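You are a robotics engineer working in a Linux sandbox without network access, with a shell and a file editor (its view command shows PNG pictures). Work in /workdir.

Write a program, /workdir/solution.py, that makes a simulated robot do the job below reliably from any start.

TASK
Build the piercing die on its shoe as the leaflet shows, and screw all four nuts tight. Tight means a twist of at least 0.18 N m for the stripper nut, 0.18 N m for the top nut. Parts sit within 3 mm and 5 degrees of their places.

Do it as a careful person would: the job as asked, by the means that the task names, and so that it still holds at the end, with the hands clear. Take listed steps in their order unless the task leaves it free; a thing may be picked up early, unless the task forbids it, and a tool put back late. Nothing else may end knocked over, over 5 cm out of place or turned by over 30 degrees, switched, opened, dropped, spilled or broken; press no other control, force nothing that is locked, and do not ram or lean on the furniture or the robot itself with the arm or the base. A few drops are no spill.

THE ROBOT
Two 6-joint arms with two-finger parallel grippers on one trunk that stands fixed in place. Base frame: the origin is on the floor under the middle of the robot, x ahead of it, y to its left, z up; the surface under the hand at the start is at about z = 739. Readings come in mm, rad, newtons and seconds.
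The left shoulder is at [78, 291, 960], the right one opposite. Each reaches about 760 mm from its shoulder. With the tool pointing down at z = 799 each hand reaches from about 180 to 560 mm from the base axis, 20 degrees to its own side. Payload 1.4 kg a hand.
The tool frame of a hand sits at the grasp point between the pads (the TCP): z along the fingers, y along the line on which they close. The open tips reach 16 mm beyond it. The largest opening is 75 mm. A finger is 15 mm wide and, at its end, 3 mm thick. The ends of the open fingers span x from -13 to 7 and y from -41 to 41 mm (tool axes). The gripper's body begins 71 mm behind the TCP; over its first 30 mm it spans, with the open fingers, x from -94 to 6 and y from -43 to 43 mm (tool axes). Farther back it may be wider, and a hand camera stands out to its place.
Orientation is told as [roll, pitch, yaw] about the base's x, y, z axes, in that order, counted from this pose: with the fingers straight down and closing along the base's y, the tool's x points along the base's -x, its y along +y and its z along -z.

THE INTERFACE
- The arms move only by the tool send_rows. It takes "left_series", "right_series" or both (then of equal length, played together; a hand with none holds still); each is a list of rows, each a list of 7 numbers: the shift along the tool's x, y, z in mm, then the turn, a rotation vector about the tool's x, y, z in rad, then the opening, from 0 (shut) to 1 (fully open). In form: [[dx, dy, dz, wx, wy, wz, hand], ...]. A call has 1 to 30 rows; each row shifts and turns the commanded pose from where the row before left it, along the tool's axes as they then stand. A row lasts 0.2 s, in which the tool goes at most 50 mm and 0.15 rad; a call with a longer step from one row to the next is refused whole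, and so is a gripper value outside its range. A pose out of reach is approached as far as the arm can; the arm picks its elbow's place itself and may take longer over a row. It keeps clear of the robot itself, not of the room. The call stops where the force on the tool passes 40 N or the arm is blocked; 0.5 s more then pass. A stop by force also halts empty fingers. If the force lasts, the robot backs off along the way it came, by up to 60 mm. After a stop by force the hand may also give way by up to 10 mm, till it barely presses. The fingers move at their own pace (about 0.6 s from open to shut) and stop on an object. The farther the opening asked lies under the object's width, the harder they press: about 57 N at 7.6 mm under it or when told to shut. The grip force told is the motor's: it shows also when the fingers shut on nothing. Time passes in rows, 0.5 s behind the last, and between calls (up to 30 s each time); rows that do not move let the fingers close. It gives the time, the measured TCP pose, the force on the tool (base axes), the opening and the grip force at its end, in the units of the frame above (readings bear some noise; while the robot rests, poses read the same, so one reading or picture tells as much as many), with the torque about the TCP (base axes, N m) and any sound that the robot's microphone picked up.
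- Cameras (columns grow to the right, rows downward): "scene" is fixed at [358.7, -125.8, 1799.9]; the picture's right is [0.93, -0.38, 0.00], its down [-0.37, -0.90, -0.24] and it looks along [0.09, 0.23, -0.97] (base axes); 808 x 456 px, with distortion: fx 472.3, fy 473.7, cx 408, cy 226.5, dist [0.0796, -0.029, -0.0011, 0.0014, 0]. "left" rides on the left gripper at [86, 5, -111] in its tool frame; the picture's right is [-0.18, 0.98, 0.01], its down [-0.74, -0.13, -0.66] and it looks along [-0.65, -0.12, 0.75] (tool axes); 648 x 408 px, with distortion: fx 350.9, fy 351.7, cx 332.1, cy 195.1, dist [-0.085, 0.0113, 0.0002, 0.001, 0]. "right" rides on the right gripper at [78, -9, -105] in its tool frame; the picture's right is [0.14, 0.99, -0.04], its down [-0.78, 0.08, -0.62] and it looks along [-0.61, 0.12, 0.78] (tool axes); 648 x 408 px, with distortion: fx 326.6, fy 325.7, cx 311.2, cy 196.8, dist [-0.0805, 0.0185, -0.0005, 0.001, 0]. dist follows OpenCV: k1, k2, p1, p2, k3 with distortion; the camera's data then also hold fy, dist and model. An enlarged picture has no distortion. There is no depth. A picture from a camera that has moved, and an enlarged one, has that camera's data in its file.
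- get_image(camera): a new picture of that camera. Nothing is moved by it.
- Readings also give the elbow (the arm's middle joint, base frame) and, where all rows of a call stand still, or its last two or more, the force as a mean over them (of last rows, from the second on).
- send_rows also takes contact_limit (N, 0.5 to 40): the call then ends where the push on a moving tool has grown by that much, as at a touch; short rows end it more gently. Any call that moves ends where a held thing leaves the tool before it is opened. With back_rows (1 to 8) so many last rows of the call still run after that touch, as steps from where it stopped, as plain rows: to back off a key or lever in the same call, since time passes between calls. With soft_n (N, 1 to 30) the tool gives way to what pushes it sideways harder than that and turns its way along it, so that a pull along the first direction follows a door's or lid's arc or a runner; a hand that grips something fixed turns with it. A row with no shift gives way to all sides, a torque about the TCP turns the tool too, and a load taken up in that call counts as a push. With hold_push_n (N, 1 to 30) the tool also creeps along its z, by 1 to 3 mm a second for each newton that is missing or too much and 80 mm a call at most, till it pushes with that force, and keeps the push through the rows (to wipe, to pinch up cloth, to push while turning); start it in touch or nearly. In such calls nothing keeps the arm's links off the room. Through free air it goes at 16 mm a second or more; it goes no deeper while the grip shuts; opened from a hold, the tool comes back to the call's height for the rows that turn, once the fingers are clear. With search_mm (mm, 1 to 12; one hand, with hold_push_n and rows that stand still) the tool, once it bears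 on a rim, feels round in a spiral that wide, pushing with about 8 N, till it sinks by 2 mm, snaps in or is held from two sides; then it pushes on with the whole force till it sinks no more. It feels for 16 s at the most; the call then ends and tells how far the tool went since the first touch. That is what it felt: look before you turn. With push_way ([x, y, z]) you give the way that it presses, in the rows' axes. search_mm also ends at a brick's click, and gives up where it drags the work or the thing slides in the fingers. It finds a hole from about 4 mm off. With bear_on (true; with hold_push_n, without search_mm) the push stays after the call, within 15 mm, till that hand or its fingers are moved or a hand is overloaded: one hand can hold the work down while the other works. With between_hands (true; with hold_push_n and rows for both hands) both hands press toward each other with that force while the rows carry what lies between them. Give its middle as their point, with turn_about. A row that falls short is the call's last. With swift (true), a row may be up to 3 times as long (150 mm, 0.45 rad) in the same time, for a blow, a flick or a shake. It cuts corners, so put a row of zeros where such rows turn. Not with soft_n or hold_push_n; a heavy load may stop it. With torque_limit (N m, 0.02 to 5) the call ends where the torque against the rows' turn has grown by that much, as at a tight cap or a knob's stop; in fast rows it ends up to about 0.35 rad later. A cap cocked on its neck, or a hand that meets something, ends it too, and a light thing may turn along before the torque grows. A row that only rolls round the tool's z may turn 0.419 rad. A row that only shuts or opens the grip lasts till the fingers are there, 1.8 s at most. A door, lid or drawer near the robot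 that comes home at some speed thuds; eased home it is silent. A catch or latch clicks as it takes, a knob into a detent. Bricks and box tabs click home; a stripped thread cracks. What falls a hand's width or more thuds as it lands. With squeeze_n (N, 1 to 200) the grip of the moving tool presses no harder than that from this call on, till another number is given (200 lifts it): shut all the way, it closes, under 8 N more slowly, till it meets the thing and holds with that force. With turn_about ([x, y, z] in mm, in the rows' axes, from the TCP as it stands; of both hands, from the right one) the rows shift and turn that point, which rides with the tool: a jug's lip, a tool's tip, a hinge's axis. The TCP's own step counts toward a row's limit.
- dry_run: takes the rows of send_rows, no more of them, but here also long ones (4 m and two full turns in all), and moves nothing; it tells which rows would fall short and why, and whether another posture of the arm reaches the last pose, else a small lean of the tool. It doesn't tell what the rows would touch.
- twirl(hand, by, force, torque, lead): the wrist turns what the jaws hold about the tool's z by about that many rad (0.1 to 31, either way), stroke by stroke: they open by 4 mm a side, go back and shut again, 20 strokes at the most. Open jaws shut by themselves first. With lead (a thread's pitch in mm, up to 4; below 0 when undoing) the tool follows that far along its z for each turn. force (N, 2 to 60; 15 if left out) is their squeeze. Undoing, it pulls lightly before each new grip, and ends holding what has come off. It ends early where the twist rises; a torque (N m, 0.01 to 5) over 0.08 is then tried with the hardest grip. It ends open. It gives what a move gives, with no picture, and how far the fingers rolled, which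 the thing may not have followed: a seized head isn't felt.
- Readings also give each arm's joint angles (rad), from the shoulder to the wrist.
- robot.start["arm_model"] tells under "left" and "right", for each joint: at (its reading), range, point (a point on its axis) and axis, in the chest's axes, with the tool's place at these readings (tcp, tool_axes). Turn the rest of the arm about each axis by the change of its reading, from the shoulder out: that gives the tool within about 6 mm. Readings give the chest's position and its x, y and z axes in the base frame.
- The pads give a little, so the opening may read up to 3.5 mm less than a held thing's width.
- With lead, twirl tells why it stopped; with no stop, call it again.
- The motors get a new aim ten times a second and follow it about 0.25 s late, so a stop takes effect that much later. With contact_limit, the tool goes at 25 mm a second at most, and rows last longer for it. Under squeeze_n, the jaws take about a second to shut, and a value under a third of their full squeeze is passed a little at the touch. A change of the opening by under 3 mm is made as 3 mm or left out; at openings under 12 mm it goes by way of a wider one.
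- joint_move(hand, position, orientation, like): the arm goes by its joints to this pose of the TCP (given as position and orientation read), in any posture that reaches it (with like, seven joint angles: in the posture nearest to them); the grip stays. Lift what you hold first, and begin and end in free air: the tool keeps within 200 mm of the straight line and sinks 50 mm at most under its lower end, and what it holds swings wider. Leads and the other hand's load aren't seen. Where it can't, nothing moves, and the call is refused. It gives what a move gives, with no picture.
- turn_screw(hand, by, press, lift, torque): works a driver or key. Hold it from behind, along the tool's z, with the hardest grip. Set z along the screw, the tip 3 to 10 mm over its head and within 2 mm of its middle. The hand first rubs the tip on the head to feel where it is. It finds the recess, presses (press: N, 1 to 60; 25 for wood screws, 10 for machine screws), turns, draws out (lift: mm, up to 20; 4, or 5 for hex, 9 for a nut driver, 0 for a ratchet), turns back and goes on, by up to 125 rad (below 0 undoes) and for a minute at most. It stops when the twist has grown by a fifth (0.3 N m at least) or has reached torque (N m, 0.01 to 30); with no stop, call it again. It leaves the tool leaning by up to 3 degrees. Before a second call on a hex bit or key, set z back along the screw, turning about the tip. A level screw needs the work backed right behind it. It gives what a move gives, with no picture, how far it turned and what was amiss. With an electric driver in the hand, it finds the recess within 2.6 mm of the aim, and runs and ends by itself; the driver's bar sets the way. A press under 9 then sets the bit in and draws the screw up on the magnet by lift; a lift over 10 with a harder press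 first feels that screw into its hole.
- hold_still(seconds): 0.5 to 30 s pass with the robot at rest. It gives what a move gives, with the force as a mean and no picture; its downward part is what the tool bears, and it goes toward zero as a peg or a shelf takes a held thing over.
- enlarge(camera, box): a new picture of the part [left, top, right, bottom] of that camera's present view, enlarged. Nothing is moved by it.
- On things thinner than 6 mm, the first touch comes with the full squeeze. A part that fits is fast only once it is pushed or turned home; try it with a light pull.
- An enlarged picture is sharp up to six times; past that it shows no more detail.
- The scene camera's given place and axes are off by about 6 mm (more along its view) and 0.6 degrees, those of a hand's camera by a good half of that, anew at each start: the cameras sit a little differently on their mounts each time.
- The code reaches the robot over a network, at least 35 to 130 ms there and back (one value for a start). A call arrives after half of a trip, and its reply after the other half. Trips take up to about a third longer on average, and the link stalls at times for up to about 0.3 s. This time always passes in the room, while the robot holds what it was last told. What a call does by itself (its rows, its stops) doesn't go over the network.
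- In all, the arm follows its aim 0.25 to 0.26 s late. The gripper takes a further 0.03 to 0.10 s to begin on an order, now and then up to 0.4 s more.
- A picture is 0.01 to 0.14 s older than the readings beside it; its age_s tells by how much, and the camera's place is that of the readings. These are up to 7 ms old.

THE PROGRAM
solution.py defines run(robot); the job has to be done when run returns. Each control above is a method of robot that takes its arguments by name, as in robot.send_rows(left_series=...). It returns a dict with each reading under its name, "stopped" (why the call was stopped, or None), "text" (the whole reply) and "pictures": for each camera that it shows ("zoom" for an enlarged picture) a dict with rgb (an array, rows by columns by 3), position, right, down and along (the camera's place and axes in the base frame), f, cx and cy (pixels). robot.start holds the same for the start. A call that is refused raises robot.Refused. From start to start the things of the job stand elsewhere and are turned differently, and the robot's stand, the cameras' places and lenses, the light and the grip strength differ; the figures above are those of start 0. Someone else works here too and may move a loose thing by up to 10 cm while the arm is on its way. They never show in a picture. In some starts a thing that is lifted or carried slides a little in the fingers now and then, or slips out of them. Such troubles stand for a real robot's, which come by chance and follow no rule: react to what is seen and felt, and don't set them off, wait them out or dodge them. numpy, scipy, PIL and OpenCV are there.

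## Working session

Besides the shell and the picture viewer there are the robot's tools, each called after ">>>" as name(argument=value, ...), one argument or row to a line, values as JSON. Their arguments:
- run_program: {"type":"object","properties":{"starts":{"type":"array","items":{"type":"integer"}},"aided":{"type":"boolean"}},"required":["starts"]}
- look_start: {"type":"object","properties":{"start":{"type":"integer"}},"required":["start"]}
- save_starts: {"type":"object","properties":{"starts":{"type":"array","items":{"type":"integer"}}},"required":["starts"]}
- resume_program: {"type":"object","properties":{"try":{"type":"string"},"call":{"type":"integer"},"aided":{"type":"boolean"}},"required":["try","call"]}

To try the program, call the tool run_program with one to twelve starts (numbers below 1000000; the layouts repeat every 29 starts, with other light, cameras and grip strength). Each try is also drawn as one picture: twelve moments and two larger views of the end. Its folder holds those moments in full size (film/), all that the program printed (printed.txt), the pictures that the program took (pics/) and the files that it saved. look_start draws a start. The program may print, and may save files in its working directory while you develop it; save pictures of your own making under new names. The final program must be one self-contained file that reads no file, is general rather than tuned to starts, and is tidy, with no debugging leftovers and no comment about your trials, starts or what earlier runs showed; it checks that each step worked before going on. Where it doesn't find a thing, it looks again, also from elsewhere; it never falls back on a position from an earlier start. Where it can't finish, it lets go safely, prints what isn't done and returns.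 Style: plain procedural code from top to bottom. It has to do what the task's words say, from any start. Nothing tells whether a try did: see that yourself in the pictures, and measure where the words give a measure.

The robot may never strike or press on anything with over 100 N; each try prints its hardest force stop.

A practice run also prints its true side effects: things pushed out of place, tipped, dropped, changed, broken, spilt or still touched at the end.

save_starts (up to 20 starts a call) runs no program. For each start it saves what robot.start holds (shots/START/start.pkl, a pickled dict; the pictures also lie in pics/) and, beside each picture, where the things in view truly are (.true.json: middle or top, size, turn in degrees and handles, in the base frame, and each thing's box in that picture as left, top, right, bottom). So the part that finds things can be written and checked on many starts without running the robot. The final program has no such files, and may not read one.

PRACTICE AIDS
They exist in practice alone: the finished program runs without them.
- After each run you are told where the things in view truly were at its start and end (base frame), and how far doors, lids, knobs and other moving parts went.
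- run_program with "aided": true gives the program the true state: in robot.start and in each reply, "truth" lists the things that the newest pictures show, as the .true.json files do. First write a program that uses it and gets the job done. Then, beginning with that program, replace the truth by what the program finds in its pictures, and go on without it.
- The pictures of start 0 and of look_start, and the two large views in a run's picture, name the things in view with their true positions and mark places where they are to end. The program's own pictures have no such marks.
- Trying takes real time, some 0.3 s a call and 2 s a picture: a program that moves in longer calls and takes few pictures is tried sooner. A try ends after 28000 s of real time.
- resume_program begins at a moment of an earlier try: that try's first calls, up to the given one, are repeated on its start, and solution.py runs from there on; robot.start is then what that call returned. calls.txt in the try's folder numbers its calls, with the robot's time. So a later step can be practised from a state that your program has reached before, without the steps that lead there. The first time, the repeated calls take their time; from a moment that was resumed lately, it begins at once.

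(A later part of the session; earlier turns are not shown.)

```bash
cd /workdir && cat src/20_parts.py; cat dev/hooks.py
```

```text
# ------------------------------------------------------------------- parts
# Shapes at nominal size; the true size is measured as one factor, world.scale.
# A solid is an upright prism with rounded corners:
# (x, y, half length, half width, corner radius, foot, top, chamfer at the top).
# A hole is (x, y, diameter, height of its rim).
# A grip is (x, y, height of the finger tips, width, closing direction or None for any).
# A handle is a grip that serves only to bring a part nearer.
# A waist is (height, width) of the place where a part is taken if it has fallen over.
# A plain shape shows no edges but its outline. A shape with a pitch is wound like a spring.
# A shape that dangles is held by so little that it swings between the pads at a light touch.

def rod(x, y, diameter, foot, top, chamfer=0.):
    return (x, y, diameter / 2, diameter / 2, diameter / 2, foot, top, chamfer)


def slab(long, wide, radius, foot, top):
    return (0, 0, long / 2, wide / 2, radius, foot, top, 0.)


def hole_pair(x, diameter, height):
    return [(x, 0, diameter, height), (-x, 0, diameter, height)]


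def shape(material, solids, holes=(), grips=(), handles=(), waist=None, plain=False, pitch=0., dangles=False):
    return Record(material=material, solids=np.array(solids, float), holes=list(holes), grips=list(grips), handles=list(handles),
                  waist=waist, plain=plain, pitch=pitch, dangles=dangles,
                  circular=all(s[0] == s[1] == 0 and s[2] == s[3] == s[4] for s in solids),
                  top=max(s[6] for s in solids), radius=max(np.hypot(s[2] - s[4], s[3] - s[4]) + s[4] for s in solids))


ACROSS, ALONG = 0., np.pi / 2
SHAPES = {
    'shoe': shape('steel', [slab(172, 66, 8, 0, 22)] + [rod(x, 0, 5.9, 22, 48.3, 1.1) for x in (36, -36)]
                  + [rod(x, y, 5, 22, 29, 1.1) for x in (36, -36) for y in (15, -15)],
                  hole_pair(66, 14.6, 22) + hole_pair(12, 20.6, 22)),
    'die button': shape('brass', [rod(0, 0, 19.8, 0, 16)], [(0, 0, 8.6, 16)], [(0, 0, 10, 19.8, None)], waist=(9, 19.8)),
    'strip guide': shape('steel', [slab(16, 44, 1.5, 0, 11)], [(0, 0, 6.8, 11), (0, 15, 5.8, 11), (0, -15, 5.8, 11)],
                         [(0, 0, 3.5, 44, ACROSS), (0, 0, 3.5, 16, ALONG)], waist=(6, 44)),
    'stripper plate': shape('copper', [slab(88, 44, 3, 0, 8)], hole_pair(36, 6.8, 8) + hole_pair(12, 8.6, 8),
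                            [(0, 0, -2, 44, ACROSS), (0, 0, 3, 44, ACROSS)]),
    'stripper nut': shape('brass', [rod(0, 0, 23.4, 4, 14), rod(0, 0, 16, 0, 4)], [(0, 0, 6.8, 14)],
                          [(0, 0, 4.5, 23.6, None)], waist=(9, 23.6)),
    'guide pillar': shape('polished', [rod(0, 0, 13.8, 0, 92.2, .8)], [], [(0, 0, 48, 13.8, None)], waist=(62, 13.8), plain=True),
    'die spring': shape('red', [rod(0, 0, 23.8, 0, 50)], [], [(0, 0, 28, 24.6, None)], waist=(36, 24.6), plain=True, pitch=4.4),
    'punch plate': shape('steel', [slab(172, 50, 8, 0, 16)] + [rod(x, 0, 5.9, 16, 34, 1.1) for x in (36, -36)],
                         hole_pair(66, 14.6, 16) + hole_pair(12, 8.6, 16), [(0, 0, 3.5, 50, ACROSS)],
                         [(x, 0, 19.5, 5.9, None) for x in (36, -36)]),
    'headed punch': shape('polished', [rod(0, 0, 12.8, 54, 59), rod(0, 0, 7.8, 0, 54)], [], [(0, 0, 52.5, 12.8, None)],
                          waist=(56, 12.8), dangles=True),
    'backing plate': shape('blue', [slab(96, 38, 4, 0, 10.5), rod(0, 0, 18, 10.5, 20, 1)], hole_pair(36, 6.8, 10.5),
                           [(0, 0, 3.5, 38, ACROSS), (0, 0, 13.5, 18, None)]),
    'top nut': shape('steel', [rod(0, 0, 25.4, 4, 14), rod(0, 0, 16, 0, 4)], [(0, 0, 6.8, 14)],
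                     [(0, 0, 4.5, 25.6, None)], waist=(9, 25.6)),
    'pillar rack': shape('wood', [slab(103, 49.5, 2, 0, 28)] + [rod(x, 0, 13.8, 28, 100, 1.5) for x in (27, -27)]),
    'punch rack': shape('wood', [slab(95, 49.5, 2, 0, 28)] + [rod(x, 0, 7.8, 28, 62) for x in (25, -25)]
                        + [rod(x, 0, 12.8, 62, 67) for x in (25, -25)]),
    'rack': shape('wood', [slab(104, 50, 2, 0, 28.5)]),
    'stand': shape('steel', [slab(100, 56, 3, 0, 10)]),
}
RACKS = {'guide pillar': 'pillar rack', 'headed punch': 'punch rack'}
# Heights over the bench at which parts wait in their racks or on their stand.
PERCHES = {'guide pillar': 8, 'headed punch': 8, 'stripper plate': 16}
# Least and greatest shares of red over green and of green over blue.
TINTS = {'steel': ((-.08, -.075), (.07, .08)), 'polished': ((-.1, -.06), (.12, .15)), 'brass': ((-.06, .075), (.2, .4)),
         'copper': ((.035, .01), (.25, .23)), 'red': ((.09, -.1), (.6, .14)), 'blue': ((-.15, -.2), (.03, .035)),
         'wood': ((-.03, 0), (.13, .16))}

# The leaflet's steps: the part, its places along the base part, the heights over the base part's foot at which it first
# touches and at which it is home, how far short of home the fingers have to let go, from how much higher it goes home
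# all the same, the push that takes it there, and whether the other hand has to look on.
Step = namedtuple('Step', 'kind places base entry home short slack push watched')
STEPS = [Step('die button', (12, -12), 'shoe', 22, 14, 2.5, 1.7, 28, False),
         Step('strip guide', (36, -36), 'shoe', 48.3, 22, 0, 1.7, 10, False),
         Step('stripper plate', (0,), 'shoe', 48.3, 33, 0, 1.7, 10, False),
         Step('stripper nut', (36, -36), 'shoe', 48.3, 41, 0, 0, 6, True),
         Step('guide pillar', (66, -66), 'shoe', 22, 4, 0, 11.5, 10, True),
         Step('die spring', (66, -66), 'shoe', 96, 22, 0, 8, 8, False),
         Step('punch plate', (0,), 'shoe', 96, 72, 0, 3, 10, True),
         Step('headed punch', (12, -12), 'punch plate', 16, -37, 2.5, 33, 8, True),
         Step('backing plate', (0,), 'punch plate', 34, 16, 0, 1.7, 10, False),
         Step('top nut', (36, -36), 'punch plate', 34, 26.5, 0, 0, 6, True)]


def new_thing(kind, pose):
    return Record(kind=kind, shape=SHAPES[kind], pose=pose, seat=None)


def solids_of(thing):
    return thing.shape.solids * world.scale


def middle_of(thing):
    return carry(thing.pose, thing.shape.top * world.scale / 2 * UP)


def box_corners(thing, margin=0.):
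    long, wide = solids_of(thing)[:, 2:4].max(0)
    corners = carry(thing.pose, [(x, y, z) for x in (long, -long) for y in (wide, -wide) for z in (0, thing.shape.top * world.scale)])
    return corners + 1.4 * margin * unit((corners - middle_of(thing)) * [1, 1, 0])


def top_of(thing):
    return box_corners(thing)[:, 2].max()


def fitted(kind=None):
    return [thing for thing in world.things if thing.seat is not None and kind in (None, thing.kind)]


def loose(kind):
    return [thing for thing in world.things if thing.kind == kind and thing.seat is None]


def obstacles(*but):
    return [thing for thing in world.things if not any(thing is other for other in but)]
# development hooks: logging, truth, pictures
import glob,pickle,time,os,sys,traceback
for _f in sorted(glob.glob(SRC+'/*.py')): exec(compile(open(_f).read(),_f,'exec'))
np.set_printoptions(precision=2,suppress=True,linewidth=200)
from PIL import Image
D=Record(calls=0,log=None,truth={},clock=0,npic=0,save=True,t0=time.time(),lastreply=None,verbose=False)
def log(*a):
    if D.log is None: D.log=open('log.txt','w')
    print('[%d %.0f]'%(D.calls,D.clock),*[round(float(x),2) if isinstance(x,(float,np.floating)) else x for x in a],file=D.log,flush=True)
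def deg(d): return np.r_[d[:3],np.degrees(d[3:])]
STD=('stopped','text','clock','chest position','chest axes','pictures','truth','arm_model','stops so far')
class Wrap:
    def __init__(s,r): s.r=r;s.start=r.start;s.Refused=r.Refused
    def __getattr__(s,n):
        def f(**k):
            D.calls+=1
            if time.time()-D.t0>getattr(D,'limit',1e9): raise RuntimeError('dev time limit')
            r=getattr(s.r,n)(**k)
            D.clock=r.get('clock',D.clock)
            if 'truth' in r: D.truth=r['truth']
            ex={a:b for a,b in r.items() if a not in STD and not a.startswith(('left_','right_')) and 'joints allow' not in a}
            if 'left_position' in r: D.lastreply=r
            if r.get('stopped') or (ex and n not in('enlarge','get_image')): log('  !',n,r.get('stopped'),ex)
            return r
        return f
def draw(view,edges):
    im=(255*(view.rgb/255.)**.7).astype(np.uint8)
    for p in edges:
        q=np.round(p).astype(int)
        if 0<=q[0]<im.shape[1]-1 and 0<=q[1]<im.shape[0]-1: im[q[1]:q[1]+2,q[0]:q[0]+2]=(255,0,255)
    return im
def sheet(ims,name,cols=3):
    ims=[cv2.resize(i,ims[0].shape[1::-1]) for i in ims]
    while len(ims)%cols: ims.append(ims[0]*0)
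    Image.fromarray(np.vstack([np.hstack(ims[i:i+cols]) for i in range(0,len(ims),cols)])).save(name)
def snap(view,edges,label):
    D.npic+=1
    if D.save:
        os.makedirs('dbg',exist_ok=True)
        im=draw(view,edges);cv2.putText(im,'%d %s'%(D.npic,label),(4,14),0,.5,(255,255,0),1)
        cv2.imwrite('dbg/%04d.jpg'%D.npic,im[...,::-1],[1,88])
    return D.npic
_fit_thing=fit_thing
def fit_thing(views,thing,spread,*a,**k):
    f=_fit_thing(views,thing,spread,*a,**k)
    if getattr(D,'quiet',0): return f
    ids=[]
    for v in views:
        p,w=visible_edges(v,thing,f.pose,obstacles(thing),2.)
        ids.append(snap(v,edge_pixels(v,f.pose,p,w)[0] if len(p) else [],'%s %.2f'%(thing.kind,f.share)))
    log('   fit',ids,thing.kind,'share',f.share,f.count,'d',deg(difference(thing.pose,f.pose)))
    return f
_sight_fingers=sight_fingers
def sight_fingers(arm,views):
    f=_sight_fingers(arm,views)
    ids=[snap(v,edge_pixels(v,f.pose,*finger_edges(v.hands[0][1]))[0],'fingers') for v in views]
    for v in views: v.levels={}
    if D.verbose: pickle.dump(views,open('fingers_%s.pkl'%arm.hand,'wb'))
    log('fingers',arm.hand,ids,f.share,f.pose[:3,3],np.sqrt(np.diag(f.covariance))[:3]);return f
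def checkpoint(name):
    w={k:v for k,v in vars(world).items() if k!='robot'}
    pickle.dump((w,arms),open('state_%s.pkl'%name,'wb'));log('CHECKPOINT',name,'call',D.calls)
def restore(robot,path):
    w,a=pickle.load(open(path,'rb'));vars(world).update(w,robot=robot);arms.update(a);cv2.setNumThreads(1)
    for t in world.things: t.shape=SHAPES.get(t.kind,SHAPES['stripper nut'])
    for a in arms.values(): vars(a).setdefault('watching',False);vars(a).setdefault('doubt',0.)
def truth_pose(t): return upright(t['centre'][:2]+[t['foot_top_z'][0]],np.radians(t['yaw']))
def truth_things(tr):
    L=[new_thing(t['name'].replace('die shoe','shoe'),truth_pose(t)) for t in tr]
    for k in('guide pillar','headed punch'):
        a,b=[t.pose[:3,3] for t in L if t.kind==k]
        L.append(new_thing('rack',upright(np.r_[(a+b)[:2]/2,L[0].pose[2,3]],np.arctan2(*(a-b)[1::-1]))))
    return L
def guarded(f):
    def run(robot):
        try: f(Wrap(robot))
        except Exception: log(traceback.format_exc());print('EXC',traceback.format_exc().splitlines()[-1])
        log('end cpu',time.process_time(),'wall',time.time()-D.t0,'MB',__import__('resource').getrusage(0).ru_maxrss//1000)
    return run

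def wrap(name,after=None,before=None,quiet=False):
    inner=globals()[name]
    def f(*a,**k):
        if before: before(*a,**k)
        n=D.calls;t=time.process_time();D.quiet=getattr(D,'quiet',0)+quiet
        try: r=inner(*a,**k)
        except (Missing,Unfinished) as e:
            if not hasattr(e,'told'):
                e.told=1;tb=traceback.extract_tb(e.__traceback__)[-1]
                log('RAISE',name,type(e).__name__,getattr(e.args[0],'kind',e.args[0]),'at',tb.name,tb.lineno)
            raise
        finally: D.quiet-=quiet
        D.n=D.calls-n;D.cpu=time.process_time()-t
        if after: after(r,*a,**k)
        return r
    globals()[name]=f
def show(view,thing,label):
    p,w=visible_edges(view,thing,thing.pose,obstacles(thing),2.)
    return snap(view,edge_pixels(view,thing.pose,p,w)[0] if len(p) else [],label)
def brief(t): return '%s(%.0f,%.0f,%.1f y%.0f l%.0f)'%(t.kind,*t.pose[:2,3],t.pose[2,3]-world.table,np.degrees(yaw_of(t.pose)),np.degrees(lean_of(t.pose)))
def tool(p): return '(%.0f,%.0f,%.0f y%.0f t%.0f)'%(*p[:3,3],np.degrees(yaw_of(p)),np.degrees(np.pi-lean_of(p)))
def _keep(v,*a,**k): D.view=v
wrap('look_at',_keep)
wrap('travel',lambda r,arm,goal:log('   travel',arm.hand,tool(goal),'miss',deg(difference(goal,arm.pose)).round(1)))
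wrap('steer',lambda r,arm,goal,*a,**k:log('   steer',D.n,deg(difference(goal,arm.pose)).round(1)))
wrap('match_die',lambda r,view,base:log('match_die',r,brief(base),show(view,base,'match'),'cpu',D.cpu),quiet=True)
wrap('proposals',quiet=True)
wrap('merged',lambda r,f:r and log('cand',r[0].kind,' '.join('%s w%.0f s%.3f'%(brief(t)[len(t.kind):],t.worth,t.size) for t in r[:5])))
wrap('lying_about',lambda r,view,kind,*a:log('lying',[brief(t) for t in r],show(view,r[0],'lying') if r else snap(view,[],'none')))
wrap('height_on_axis',lambda r,arm,thing,*a:log('   height',r,show(D.view,thing,'height %.1f'%r),true_err(thing)),quiet=True)
wrap('calibrate',lambda r,arm:log('CALIB',arm.hand,r,len(world.sightings),'off',np.degrees(arm.offset),'mount',deg(arm.mount_error),'k %.4f'%world.scale,'table',world.table,brief(world.shoe)))
wrap('survey',lambda r:(log('SURVEY',[brief(t) for t in world.things],'lacking',[s.kind for s in STEPS if lacking(s.kind)]),checkpoint('survey')))
wrap('seek',lambda r,kind,lost:log('SEEK found',brief(world.things[-1])),lambda kind,lost:log('SEEK',kind,lost and brief(lost)))
wrap('find_die',None,lambda base,arm=None:log('FIND_DIE',base.kind))
wrap('grip_part',lambda r,g:log('  gripped',g.arm.opening,'of',g.width,brief(g.thing)),
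     lambda g:log('GRIP',brief(g.thing),g.arm.hand,'cost',g.cost,'take',tool(g.thing.pose@g.frame),'give',tool(g.goal@g.frame)))
wrap('press_on_top',lambda r,*a:log('  pressed',D.n))
wrap('bear_down',lambda r,arm,force,floor:log('   bear',D.n,force,push_of(arm),'over floor',arm.pose[2,3]-floor))
wrap('work_in',lambda r,*a:log('  WORK',r,D.n))
def true_err(thing):
    tr=D.truth if isinstance(D.truth,list) else sum(D.truth.values(),[])
    b=fitted('punch plate') or [world.shoe];b=b[0]
    s=[t for t in tr if t['name']==b.kind.replace('shoe','die shoe')];c=[t for t in tr if t['name']==thing.kind]
    if not s or not c: return ''
    c=min(c,key=lambda t:length(t['centre']-middle_of(thing)));p=truth_pose(s[0]);p=upright(p[:3,3],yaw_of(b.pose)+wrapped(yaw_of(p)-yaw_of(b.pose),np.pi))
    e=middle_of(thing)-carry(b.pose@inverse(p),c['centre'])
    return 'ERR %s tilt %s'%(e.round(1),c.get('tilt')) if length(e)<40 else ''
wrap('miss_of',lambda r,arm,base,seat,*a:log('  miss',deg(r).round(1),'axis',on_axis(arm,r).round(1),'push',push_of(arm),true_err(arm.held)))
wrap('set_down',lambda r,arm,goal:log('  set down'),lambda arm,goal:log('SET_DOWN',goal[:3,3]))
wrap('insert',lambda r,*a:log('  inserted'))
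wrap('start_nut',lambda r,*a:log('  nut started'))
wrap('stroke',lambda r,arm,nut,sweep,squeeze,pace:log('  stroke',sweep,squeeze,'twist %.3f'%r,'F',arm.force))
wrap('screw_down',lambda r,*a:log('  tight'))
wrap('inspect')
wrap('choose_grasp')
wrap('fit_part',lambda r,step,place:log('DONE',step.kind,place,'wall %.0f'%(time.time()-D.t0)),lambda step,place:log('FIT',step.kind,place))
wrap('build',lambda r,step,place:checkpoint('%d'%len(fitted())))
job=run
def carry_on(robot,path,until=None):
    restore(robot,path)
    for step in STEPS:
        base=fitted(step.base)[0]
        for place in sorted(step.places,key=lambda x:-carry(base.pose,[x,0,0])[0])[len(fitted(step.kind)):]:
            if until and len(fitted())>=until: return
            build(step,place)
def where(kind):
    tr=world.robot.r.get_image(camera='scene').get('truth',[]);D.calls+=1
    tr=tr if isinstance(tr,list) else sum(tr.values(),[])
    log('TRUTH',kind,[(t['centre'],t.get('tilt')) for t in tr if t['name']==kind])
wrap('seek',None,lambda kind,lost:where(kind))
wrap('best_lookout',lambda r,arm,worker,place:log('  LOOKOUT',r is not None and tool(r),'worker',tool(worker.pose),'cpu',D.cpu))
def _cc(r,arm,base):
    log('   cross',r,[show(v,arm.held,'cross') for v in D.last_views] if r else '','cpu',D.cpu)
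_ft2=fit_thing
def fit_thing(views,*a,**k):
    D.last_views=views
    if len(views)<2: return _ft2(views,*a,**k)
    f=_fit_thing(views,*a,**k);log('    two',f.share,f.count,deg(difference(a[0].pose,f.pose)).round(1),np.degrees(lean_of(f.pose)));return f
wrap('cross_check_hold',_cc)
```

```bash
cd /workdir && cat src/40_vision.py
```

```text
# ------------------------------------------------------------------ seeing

def camera_pose(picture):
    return frame(picture['position'], np.array([picture['right'], picture['down'], picture['along']]).T)


def make_view(picture, arm=None):
    """A picture without distortion, with the camera's true pose."""
    lens = np.array([[picture['f'], 0, picture['cx']], [0, picture.get('fy', picture['f']), picture['cy']], [0, 0, 1.]])
    rgb = picture['rgb']
    if 'dist' in picture:
        maps = cv2.initUndistortRectifyMap(lens, np.array(picture['dist'], float), None, lens, rgb.shape[1::-1], cv2.CV_32FC1)
        rgb = cv2.remap(rgb, *maps, cv2.INTER_CUBIC, borderMode=cv2.BORDER_REPLICATE)
    view = Record(rgb=rgb, lens=lens, pose=camera_pose(picture), hands=[], grey=np.ones(3), levels={})
    if arm:
        view.hands, view.grey = [(arm.pose, arm.opening)], np.median(arm.greys, 0)
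        view.pose = arm.pose @ arm.mount @ inverse(arm.reading @ arm.told_mount) @ view.pose
    view.pose[:3, :3] = rotation(rotation_vector(view.pose))
    return view


def smoothed(view, blur):
    if blur not in view.levels:
        view.levels[blur] = cv2.GaussianBlur(view.rgb.astype(np.float32), (0, 0), .7 * blur)
    return view.levels[blur]


def pixels(lens, points):
    return points[..., :2] / points[..., 2:] * np.diag(lens)[:2] + lens[:2, 2]


def sample(image, places):
    return cv2.remap(image, places.astype(np.float32), None, cv2.INTER_LINEAR, borderMode=cv2.BORDER_REPLICATE)


def whole_view(arm):
    return make_view(world.robot.get_image(camera=arm.hand)['pictures'][arm.hand], arm)


def look(arm, points):
    """An enlarged view of these points from the hand's camera; the whole picture if they are out of it."""
    height, width = arm.picture_size
    seen = carry(inverse(arm.pose @ arm.mount), points)
    seen[:, 2] = np.maximum(seen[:, 2], 5)
    spread = np.minimum((seen[:, :2] ** 2).sum(1) / seen[:, 2] ** 2, 1.5)
    seen[:, :2] *= (1 + arm.distortion[0] * spread + arm.distortion[1] * spread ** 2)[:, None]
    places = pixels(arm.lens, seen)
    middle = (places.min(0) + places.max(0)) / 2
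    half = np.maximum(places.max(0) - middle, [width / 9, height / 9])
    box = np.clip(np.r_[middle - half, middle + half], 0, [width, height] * 2).astype(int)
    if min(box[2:] - box[:2]) < 30:
        return whole_view(arm)
    return make_view(world.robot.enlarge(camera=arm.hand, box=box.tolist())['pictures']['zoom'], arm)


def red_outline(view, distance):
    """The view with only the redness left and the gaps closed between the coils of a spring at that distance."""
    red, green, blue = (smoothed(view, 2) / view.grey).transpose(2, 0, 1)
    redness = np.clip((red - np.maximum(green, blue) - 1.5 * np.maximum(green - blue, 0)) / (red + green + blue + 20) - .04, 0, .12)
    gap = 2 * int(2.2 * view.lens[0, 0] / distance) + 1
    closed = cv2.morphologyEx((1600 * redness).astype(np.uint8), cv2.MORPH_CLOSE, cv2.getStructuringElement(cv2.MORPH_ELLIPSE, (gap, gap)))
    return Record(**{**vars(view), 'rgb': np.dstack([closed] * 3), 'levels': {}})


def prepared(view, kind, distance):
    """The view made fit for finding the edges of a thing at that distance, without a spring's coils or a nut's knurls."""
    if SHAPES[kind].material == 'red':
        return red_outline(view, distance)
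    shrink = distance / view.lens[0, 0] / .7
    if not kind.endswith('nut') or shrink > .9:
        return view
    lens = view.lens * [[shrink], [shrink], [1]] + np.outer([1, 1, 0], UP) * (shrink - 1) / 2
    rgb = cv2.resize(view.rgb, None, fx=shrink, fy=shrink, interpolation=cv2.INTER_AREA)
    return Record(**{**vars(view), 'rgb': rgb, 'lens': lens, 'levels': {}})


def look_at(arm, thing, points):
    view = look(arm, points)
    return prepared(view, thing.kind, length(middle_of(thing) - view.pose[:3, 3]))


def outline(x, y, long, wide, radius, z, step):
    """Points round a rounded rectangle, anticlockwise, and the outline's direction at each."""
    points, ways = [], []
    count = max(3, round(radius * np.pi / 2 / step))
    for quarter, signs in enumerate(((1, 1), (-1, 1), (-1, -1), (1, -1))):
        centre = np.array([x + signs[0] * (long - radius), y + signs[1] * (wide - radius), z])
        angles = (quarter + (np.arange(count) + .5) / count) * np.pi / 2
        side = 2 * ((long, wide)[quarter % 2] - radius)
        straight = round(side / step / 1.5)
        along = np.r_[np.zeros(count), (np.arange(straight) + .5) / max(straight, 1) * side]
        angles = np.r_[angles, np.full(straight, (quarter + 1) * np.pi / 2)]
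        ways.append(np.stack([-np.sin(angles), np.cos(angles), 0 * angles], 1))
        points.append(centre + radius * np.stack([np.cos(angles), np.sin(angles), 0 * angles], 1) + along[:, None] * ways[-1])
    return np.vstack(points), np.vstack(ways)


PRISM_FACES = np.array([[np.cos(a), np.sin(a), 0] for a in np.arange(16) * np.pi / 8] + [UP, -UP])


def solid_hull(solid, grow):
    x, y, long, wide, radius, foot, top, chamfer = solid
    sides = PRISM_FACES[:16, :2]
    return PRISM_FACES, np.r_[sides @ [x, y] + abs(sides) @ [long - radius, wide - radius] + .98 * radius, top, -foot] + grow


def hand_hulls(opening):
    hulls = [(np.vstack([np.eye(3), -np.eye(3)]), np.array([9, 62, -61, 95, 62, 120.]))]
    for side in (1, -1):
        for (z0, front0, thick0), (z1, front1, thick1) in zip(FINGER[:3], FINGER[1:]):
            slope, taper = (front1 - front0) / (z1 - z0), (thick1 - thick0) / (z1 - z0)
            faces = np.array([[1, 0, 0], [-1, 0, slope], [0, -side, 0], [0, side, -taper], UP, -UP])
            limits = np.array([FINGER_BACK, slope * z0 - front0, -opening / 2, opening / 2 + thick0 - taper * z0, z0, -z1])
            hulls.append((faces, limits + length(faces)))
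    return hulls


def hidden(points, eye, hulls):
    """Which points have one of the convex hulls between them and the eye."""
    covered = np.zeros(len(points), bool)
    for faces, limits in hulls:
        rates = (eye - points) @ faces.T
        rates[abs(rates) < 1e-9] = 1e-9
        reach = (limits - points @ faces.T) / rates
        covered |= np.where(rates < 0, reach, 0).max(1, initial=0) < np.where(rates > 0, reach, 1).min(1, initial=1)
    return covered


def model_edges(form, eye, step):
    """Points on the edges of a shape that an eye sees, with the edges' directions, at nominal size."""
    parts = []
    for x, y, long, wide, radius, foot, top, chamfer in form.solids:
        points, ways = outline(x, y, long, wide, radius, foot, step)
        outward = np.cross(ways, UP)
        facing = (unit(eye - points) * outward).sum(1) > .1
        if form.plain:
            rim = points + (top - chamfer) * UP
            rim += chamfer * (UP - outward) * (((eye - rim) * (UP + outward)).sum(1) < 0)[:, None]
            upper, lower = facing != (eye[2] > top), facing != (eye[2] < foot)
            parts.append((rim[upper], ways[upper]))
        else:
            lower = facing | (eye[2] < foot)
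            parts.append(outline(x, y, long - chamfer, wide - chamfer, radius - chamfer, top, step))
        parts.append((points[lower], ways[lower]))
        heights = np.arange(foot + step / 2, top - chamfer, step)
        for corner in {(sx * (long - radius), sy * (wide - radius)) for sx in (1, -1) for sy in (1, -1)}:
            sight = eye[:2] - [x, y] - corner
            for side in (1, -1) if length(sight) > 1.5 * radius else ():
                angle = np.arctan2(sight[1], sight[0]) + side * np.arccos(radius / length(sight))
                outward = np.array([np.cos(angle), np.sin(angle)])
                if min(outward * corner) > -1e-6:
                    parts.append((np.r_[radius * outward + corner + [x, y], 0] + np.outer(heights, UP), np.outer(0 * heights + side, UP)))
    for x, y, diameter, z in form.holes:
        points, ways = outline(x, y, diameter / 2, diameter / 2, diameter / 2, z if eye[2] > 0 else 0, .7 * step)
        parts.append((points, -ways))
    points, ways = (np.vstack(group) for group in zip(*parts))
    seen = ~hidden(points, eye, [solid_hull(solid, -.15) for solid in form.solids])
    points[:, 2] += form.pitch * (np.arctan2(points[:, 1], points[:, 0]) / (2 * np.pi) % 1 - points[:, 2] / form.top)
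    return points[seen], ways[seen]


def in_sight(view, points, others=()):
    """Which points lie in the picture, with neither the robot nor other things before them."""
    height, width = view.rgb.shape[:2]
    eye = view.pose[:3, 3]
    seen = carry(inverse(view.pose), points)
    places = pixels(view.lens, seen)
    clear = (seen[:, 2] > 10) & (places > 4).all(1) & (places < [width - 5, height - 5]).all(1)
    blinds = [(pose, hand_hulls(opening), 0) for pose, opening in view.hands] + [(frame(), [solid_hull(TRUNK[0], 0)], 0)]
    middle = points.mean(0)
    spread = length(points - middle).max() / length(middle - eye)
    for other in others:
        size = np.hypot(other.shape.radius, other.shape.top / 2) * world.scale
        sight = middle_of(other) - eye
        if length(unit(sight) - unit(middle - eye)) < spread + size / length(sight):
            blinds.append((other.pose, [solid_hull(solid, .8) for solid in solids_of(other)], 3))
    for pose, hulls, gap in blinds:
        back = inverse(pose)
        ends = points + gap * unit(eye - points)     # a thing is not hidden by what it stands on
        clear[clear] = ~hidden(carry(back, ends[clear]), carry(back, eye), hulls)
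    return clear


def visible_edges(view, thing, pose, others, step):
    """Points on the edges that a view shows of a thing, and their directions. Parts on the shoe help where it shows badly."""
    if thing.seat is not None:
        die = pose @ inverse(thing.seat)
        others = [other if other.seat is None else Record(**{**vars(other), 'pose': die @ other.seat}) for other in others]
    points, ways = model_edges(thing.shape, carry(inverse(pose), view.pose[:3, 3]) / world.scale, step)
    points = points * world.scale
    clear = in_sight(view, carry(pose, points), others)
    points, ways = points[clear], ways[clear]
    if thing is world.shoe and (len(points) * step < 300 or len(view.hands) > 1):
        for part in fitted('stripper plate') + fitted('guide pillar'):
            more, along = visible_edges(view, part, pose @ part.seat, obstacles(part), step)
            points, ways = np.vstack([points, carry(part.seat, more)]), np.vstack([ways, along @ part.seat[:3, :3].T])
    return points, ways


def edge_pixels(view, pose, points, ways):
    """Where edge points fall in the picture, and the edges' normals there."""
    relative = inverse(view.pose) @ pose
    places = pixels(view.lens, carry(relative, points))
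    along = unit(pixels(view.lens, carry(relative, points + .01 * ways)) - places)
    return places, along[:, ::-1] * [-1, 1]


def edge_shift(view, thing, pose):
    """How far, in mm, the edges that a view shows of a thing would move if it had another pose."""
    edges = visible_edges(view, thing, thing.pose, obstacles(thing), 2)
    (before, normals), (after, _) = edge_pixels(view, thing.pose, *edges), edge_pixels(view, pose, *edges)
    return abs(((after - before) * normals).sum(1)).max(initial=0) * length(middle_of(thing) - view.pose[:3, 3]) / view.lens[0, 0]


def colours_of(view, thing):
    """The colours just inside a thing's edges, without glints."""
    places, normals = edge_pixels(view, thing.pose, *visible_edges(view, thing, thing.pose, [], 2))
    if len(places) < 20:
        return None
    per_mm = view.lens[0, 0] / length(thing.pose[:3, 3] - view.pose[:3, 3])
    colours = sample(smoothed(view, 1), (places - 2.5 * per_mm * normals)[None])[0]
    return colours[colours.max(1) <= max(235, np.percentile(colours.max(1), 20))]


def crossings(view, places, normals, reach):
    """Edges of the picture along each normal within reach (pixels): their offsets and how clear they are."""
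    blur = int(np.clip(round(reach / 7), 1, 4))
    steps = np.arange(-np.ceil(reach / blur) - 1.5, np.ceil(reach / blur) + 1.6, .5) * blur
    lines = places[:, None] + steps[None, :, None] * normals[:, None]
    aside = normals[:, None, ::-1] * [blur, -blur]
    before, on, after = (sample(smoothed(view, blur), lines + side * aside) for side in (-1, 0, 1))
    profile = (before + on + after) / 3
    slope = length(profile[:, 2:] - profile[:, :-2])
    low, middle, high = slope[:, :-2], slope[:, 1:-1], slope[:, 2:]
    peak = (middle > low) & (middle >= high)
    offsets = steps[2:-2] + peak * blur * .25 * (low - high) / np.minimum(low - 2 * middle + high, -1e-6)
    doubt = (1.5 + .05 * profile[:, 2:-2].mean(2)) ** 2 + 1.5 * length(after - before)[:, 2:-2] ** 2
    return offsets, peak * middle ** 2 / (middle ** 2 + doubt) * np.sqrt(middle / (middle.max(1, keepdims=True) + 1e-6))


def fit_edges(views, edges_in, pose, spread, reaches, expected, about, circular=False):
    """Draws a model's edges onto those of the pictures, from coarse to fine reaches (mm).

    spread is the uncertainty of the expected pose: shift and turn along the axes of the frame about.
    Gives the pose, the share of the edges that were found, their number and the pose's covariance.
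    """
    mount = inverse(about) @ expected
    axes = mount[:3, :3]
    root = np.block([[axes, np.cross(mount[:3, 3], axes.T).T], [0 * axes, axes]]) / np.array(spread)[:, None]
    prior = root.T @ root
    prior[5, 5] += 1e8 * circular
    for reach in reaches:
        found = []
        for view in views:
            points, ways = edges_in(view, pose)
            if len(points) > 5:
                places, normals = edge_pixels(view, pose, points, ways)
                per_mm = view.lens[0, 0] / length(carry(pose, points.mean(0)) - view.pose[:3, 3])
                span = max(2.5, reach * per_mm)
                found.append((view, points, places, normals, per_mm, span, *crossings(view, places, normals, span)))
        if not found:
            return Record(pose=expected, share=0., count=0, covariance=np.linalg.inv(prior))
        for narrow in np.geomspace(2, 6, 4):
            error = inverse(expected) @ pose
            matrix, vector = prior.copy(), -prior @ np.r_[error[:3, 3], rotation_vector(error)]
            support = []
            for view, points, places, normals, per_mm, span, offsets, clarity in found:
                relative = inverse(view.pose) @ pose
                seen = carry(relative, points)
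                misses = offsets - ((pixels(view.lens, seen) - places) * normals).sum(1)[:, None]
                weights = clarity * np.exp(-.5 * (misses / max(.5, span / narrow)) ** 2)
                total = weights.sum(1)
                slopes = normals * np.diag(view.lens)[:2]
                slopes = np.c_[slopes, -(slopes * seen[:, :2]).sum(1) / seen[:, 2]] / seen[:, 2:] @ relative[:3, :3]
                jacobian = np.c_[slopes, np.cross(points, slopes)]
                trust = total / (total + .15) / (.4 ** 2 + (.2 * per_mm) ** 2 + (.5 * span / narrow) ** 2)
                matrix += jacobian.T @ (jacobian * trust[:, None])
                vector += jacobian.T @ (trust * (weights * misses).sum(1) / (total + 1e-9))
                support.append(np.minimum(1.5 * total, 1))
            step = np.linalg.solve(matrix, vector)
            pose = pose @ frame(step[:3], rotation(step[3:]))
    support = np.concatenate(support)
    return Record(pose=pose, share=support.mean(), count=len(support), covariance=np.linalg.inv(matrix))


def fit_thing(views, thing, spread, reaches=(3, 1.5, .8), start=None, about=None):
    """Fits a thing's pose; spread counts along the base's axes at the thing's foot unless another frame is given."""
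    others = obstacles(thing)
    step = 1.5 if thing.shape.radius < 30 else 2.5
    start, about = thing.pose if start is None else start, frame(thing.pose[:3, 3]) if about is None else about
    turns, reaches = (np.arange(10) * np.pi / 5, (6, 3, 1.3)) if thing.shape.pitch else ([0], reaches)
    edges_in = lambda view, pose: visible_edges(view, thing, pose, others, step)
    fits = [fit_edges(views, edges_in, start @ turn, spread, reaches, thing.pose @ turn, about, thing.shape.circular)
            for turn in (upright((0, 0, 0), yaw) for yaw in turns)]
    found = max(fits, key=lambda fit: fit.share)
    if thing.shape.circular:
        found.pose = found.pose @ upright((0, 0, 0), -yaw_of(inverse(thing.pose) @ found.pose))
    return found


def edge_field(image):
    """The direction of the picture's edges as a doubled angle, of length 1 where they are clear."""
    across, down = (cv2.Sobel(image, cv2.CV_32F, *order, scale=1 / 8) for order in ((1, 0), (0, 1)))
    xx, yy, xy = ((a * b).sum(2) for a, b in ((across, across), (down, down), (across, down)))
    return np.dstack([xx - yy, 2 * xy]) / (xx + yy + (1.5 + .05 * image.mean(2)) ** 2)[..., None]


def doubled(normals):
    return np.stack([normals[:, 0] ** 2 - normals[:, 1] ** 2, 2 * normals[:, 0] * normals[:, 1]], 1).astype(np.float32)


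def search_picture(view, thing, reach, rolls=(0,), depths=(1,), grain=None):
    """The pose, shifted across the line of sight by up to reach, at which a thing's edges match best."""
    grain = grain or (.5 if thing.shape.radius < 30 else .8)
    eye = view.pose[:3, 3]
    sight = middle_of(thing) - eye
    shrink = min(1., length(sight) / view.lens[0, 0] / grain)
    small = cv2.resize(view.rgb, None, fx=shrink, fy=shrink, interpolation=cv2.INTER_AREA).astype(np.float32)
    span = int(reach * shrink * view.lens[0, 0] / length(sight)) + 1
    field = cv2.GaussianBlur(edge_field(cv2.GaussianBlur(small, (0, 0), .6)), (0, 0), 1)
    field = np.pad(field, ((2 * span,) * 2, (2 * span,) * 2, (0, 0)))
    points, ways = visible_edges(view, thing, thing.pose, obstacles(thing), 3 * grain)
    best, best_pose = 0, thing.pose
    for roll in rolls:
        for depth in depths:
            pose = shifted(turned(thing.pose, roll * unit(sight), eye), (depth - 1) * sight)
            places, normals = edge_pixels(view, pose, points, ways)
            scores = np.zeros((2 * span + 1,) * 2, np.float32)
            for (column, row), way in zip(((places + .5) * shrink).astype(int) + span, doubled(normals)):
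                if 0 <= column < small.shape[1] + 2 * span and 0 <= row < small.shape[0] + 2 * span:
                    scores += field[row:row + 2 * span + 1, column:column + 2 * span + 1] @ way
            if scores.max() > best:
                offset = (np.array(np.unravel_index(scores.argmax(), scores.shape))[::-1] - span) / shrink
                ray = view.pose[:3, :3].T @ sight
                ray = view.pose[:3, :3] @ (ray / ray[2] + np.r_[offset / view.lens[0, 0], 0])
                best, best_pose = scores.max(), turned(pose, np.cross(unit(sight), unit(ray)), eye)
    return best_pose
```

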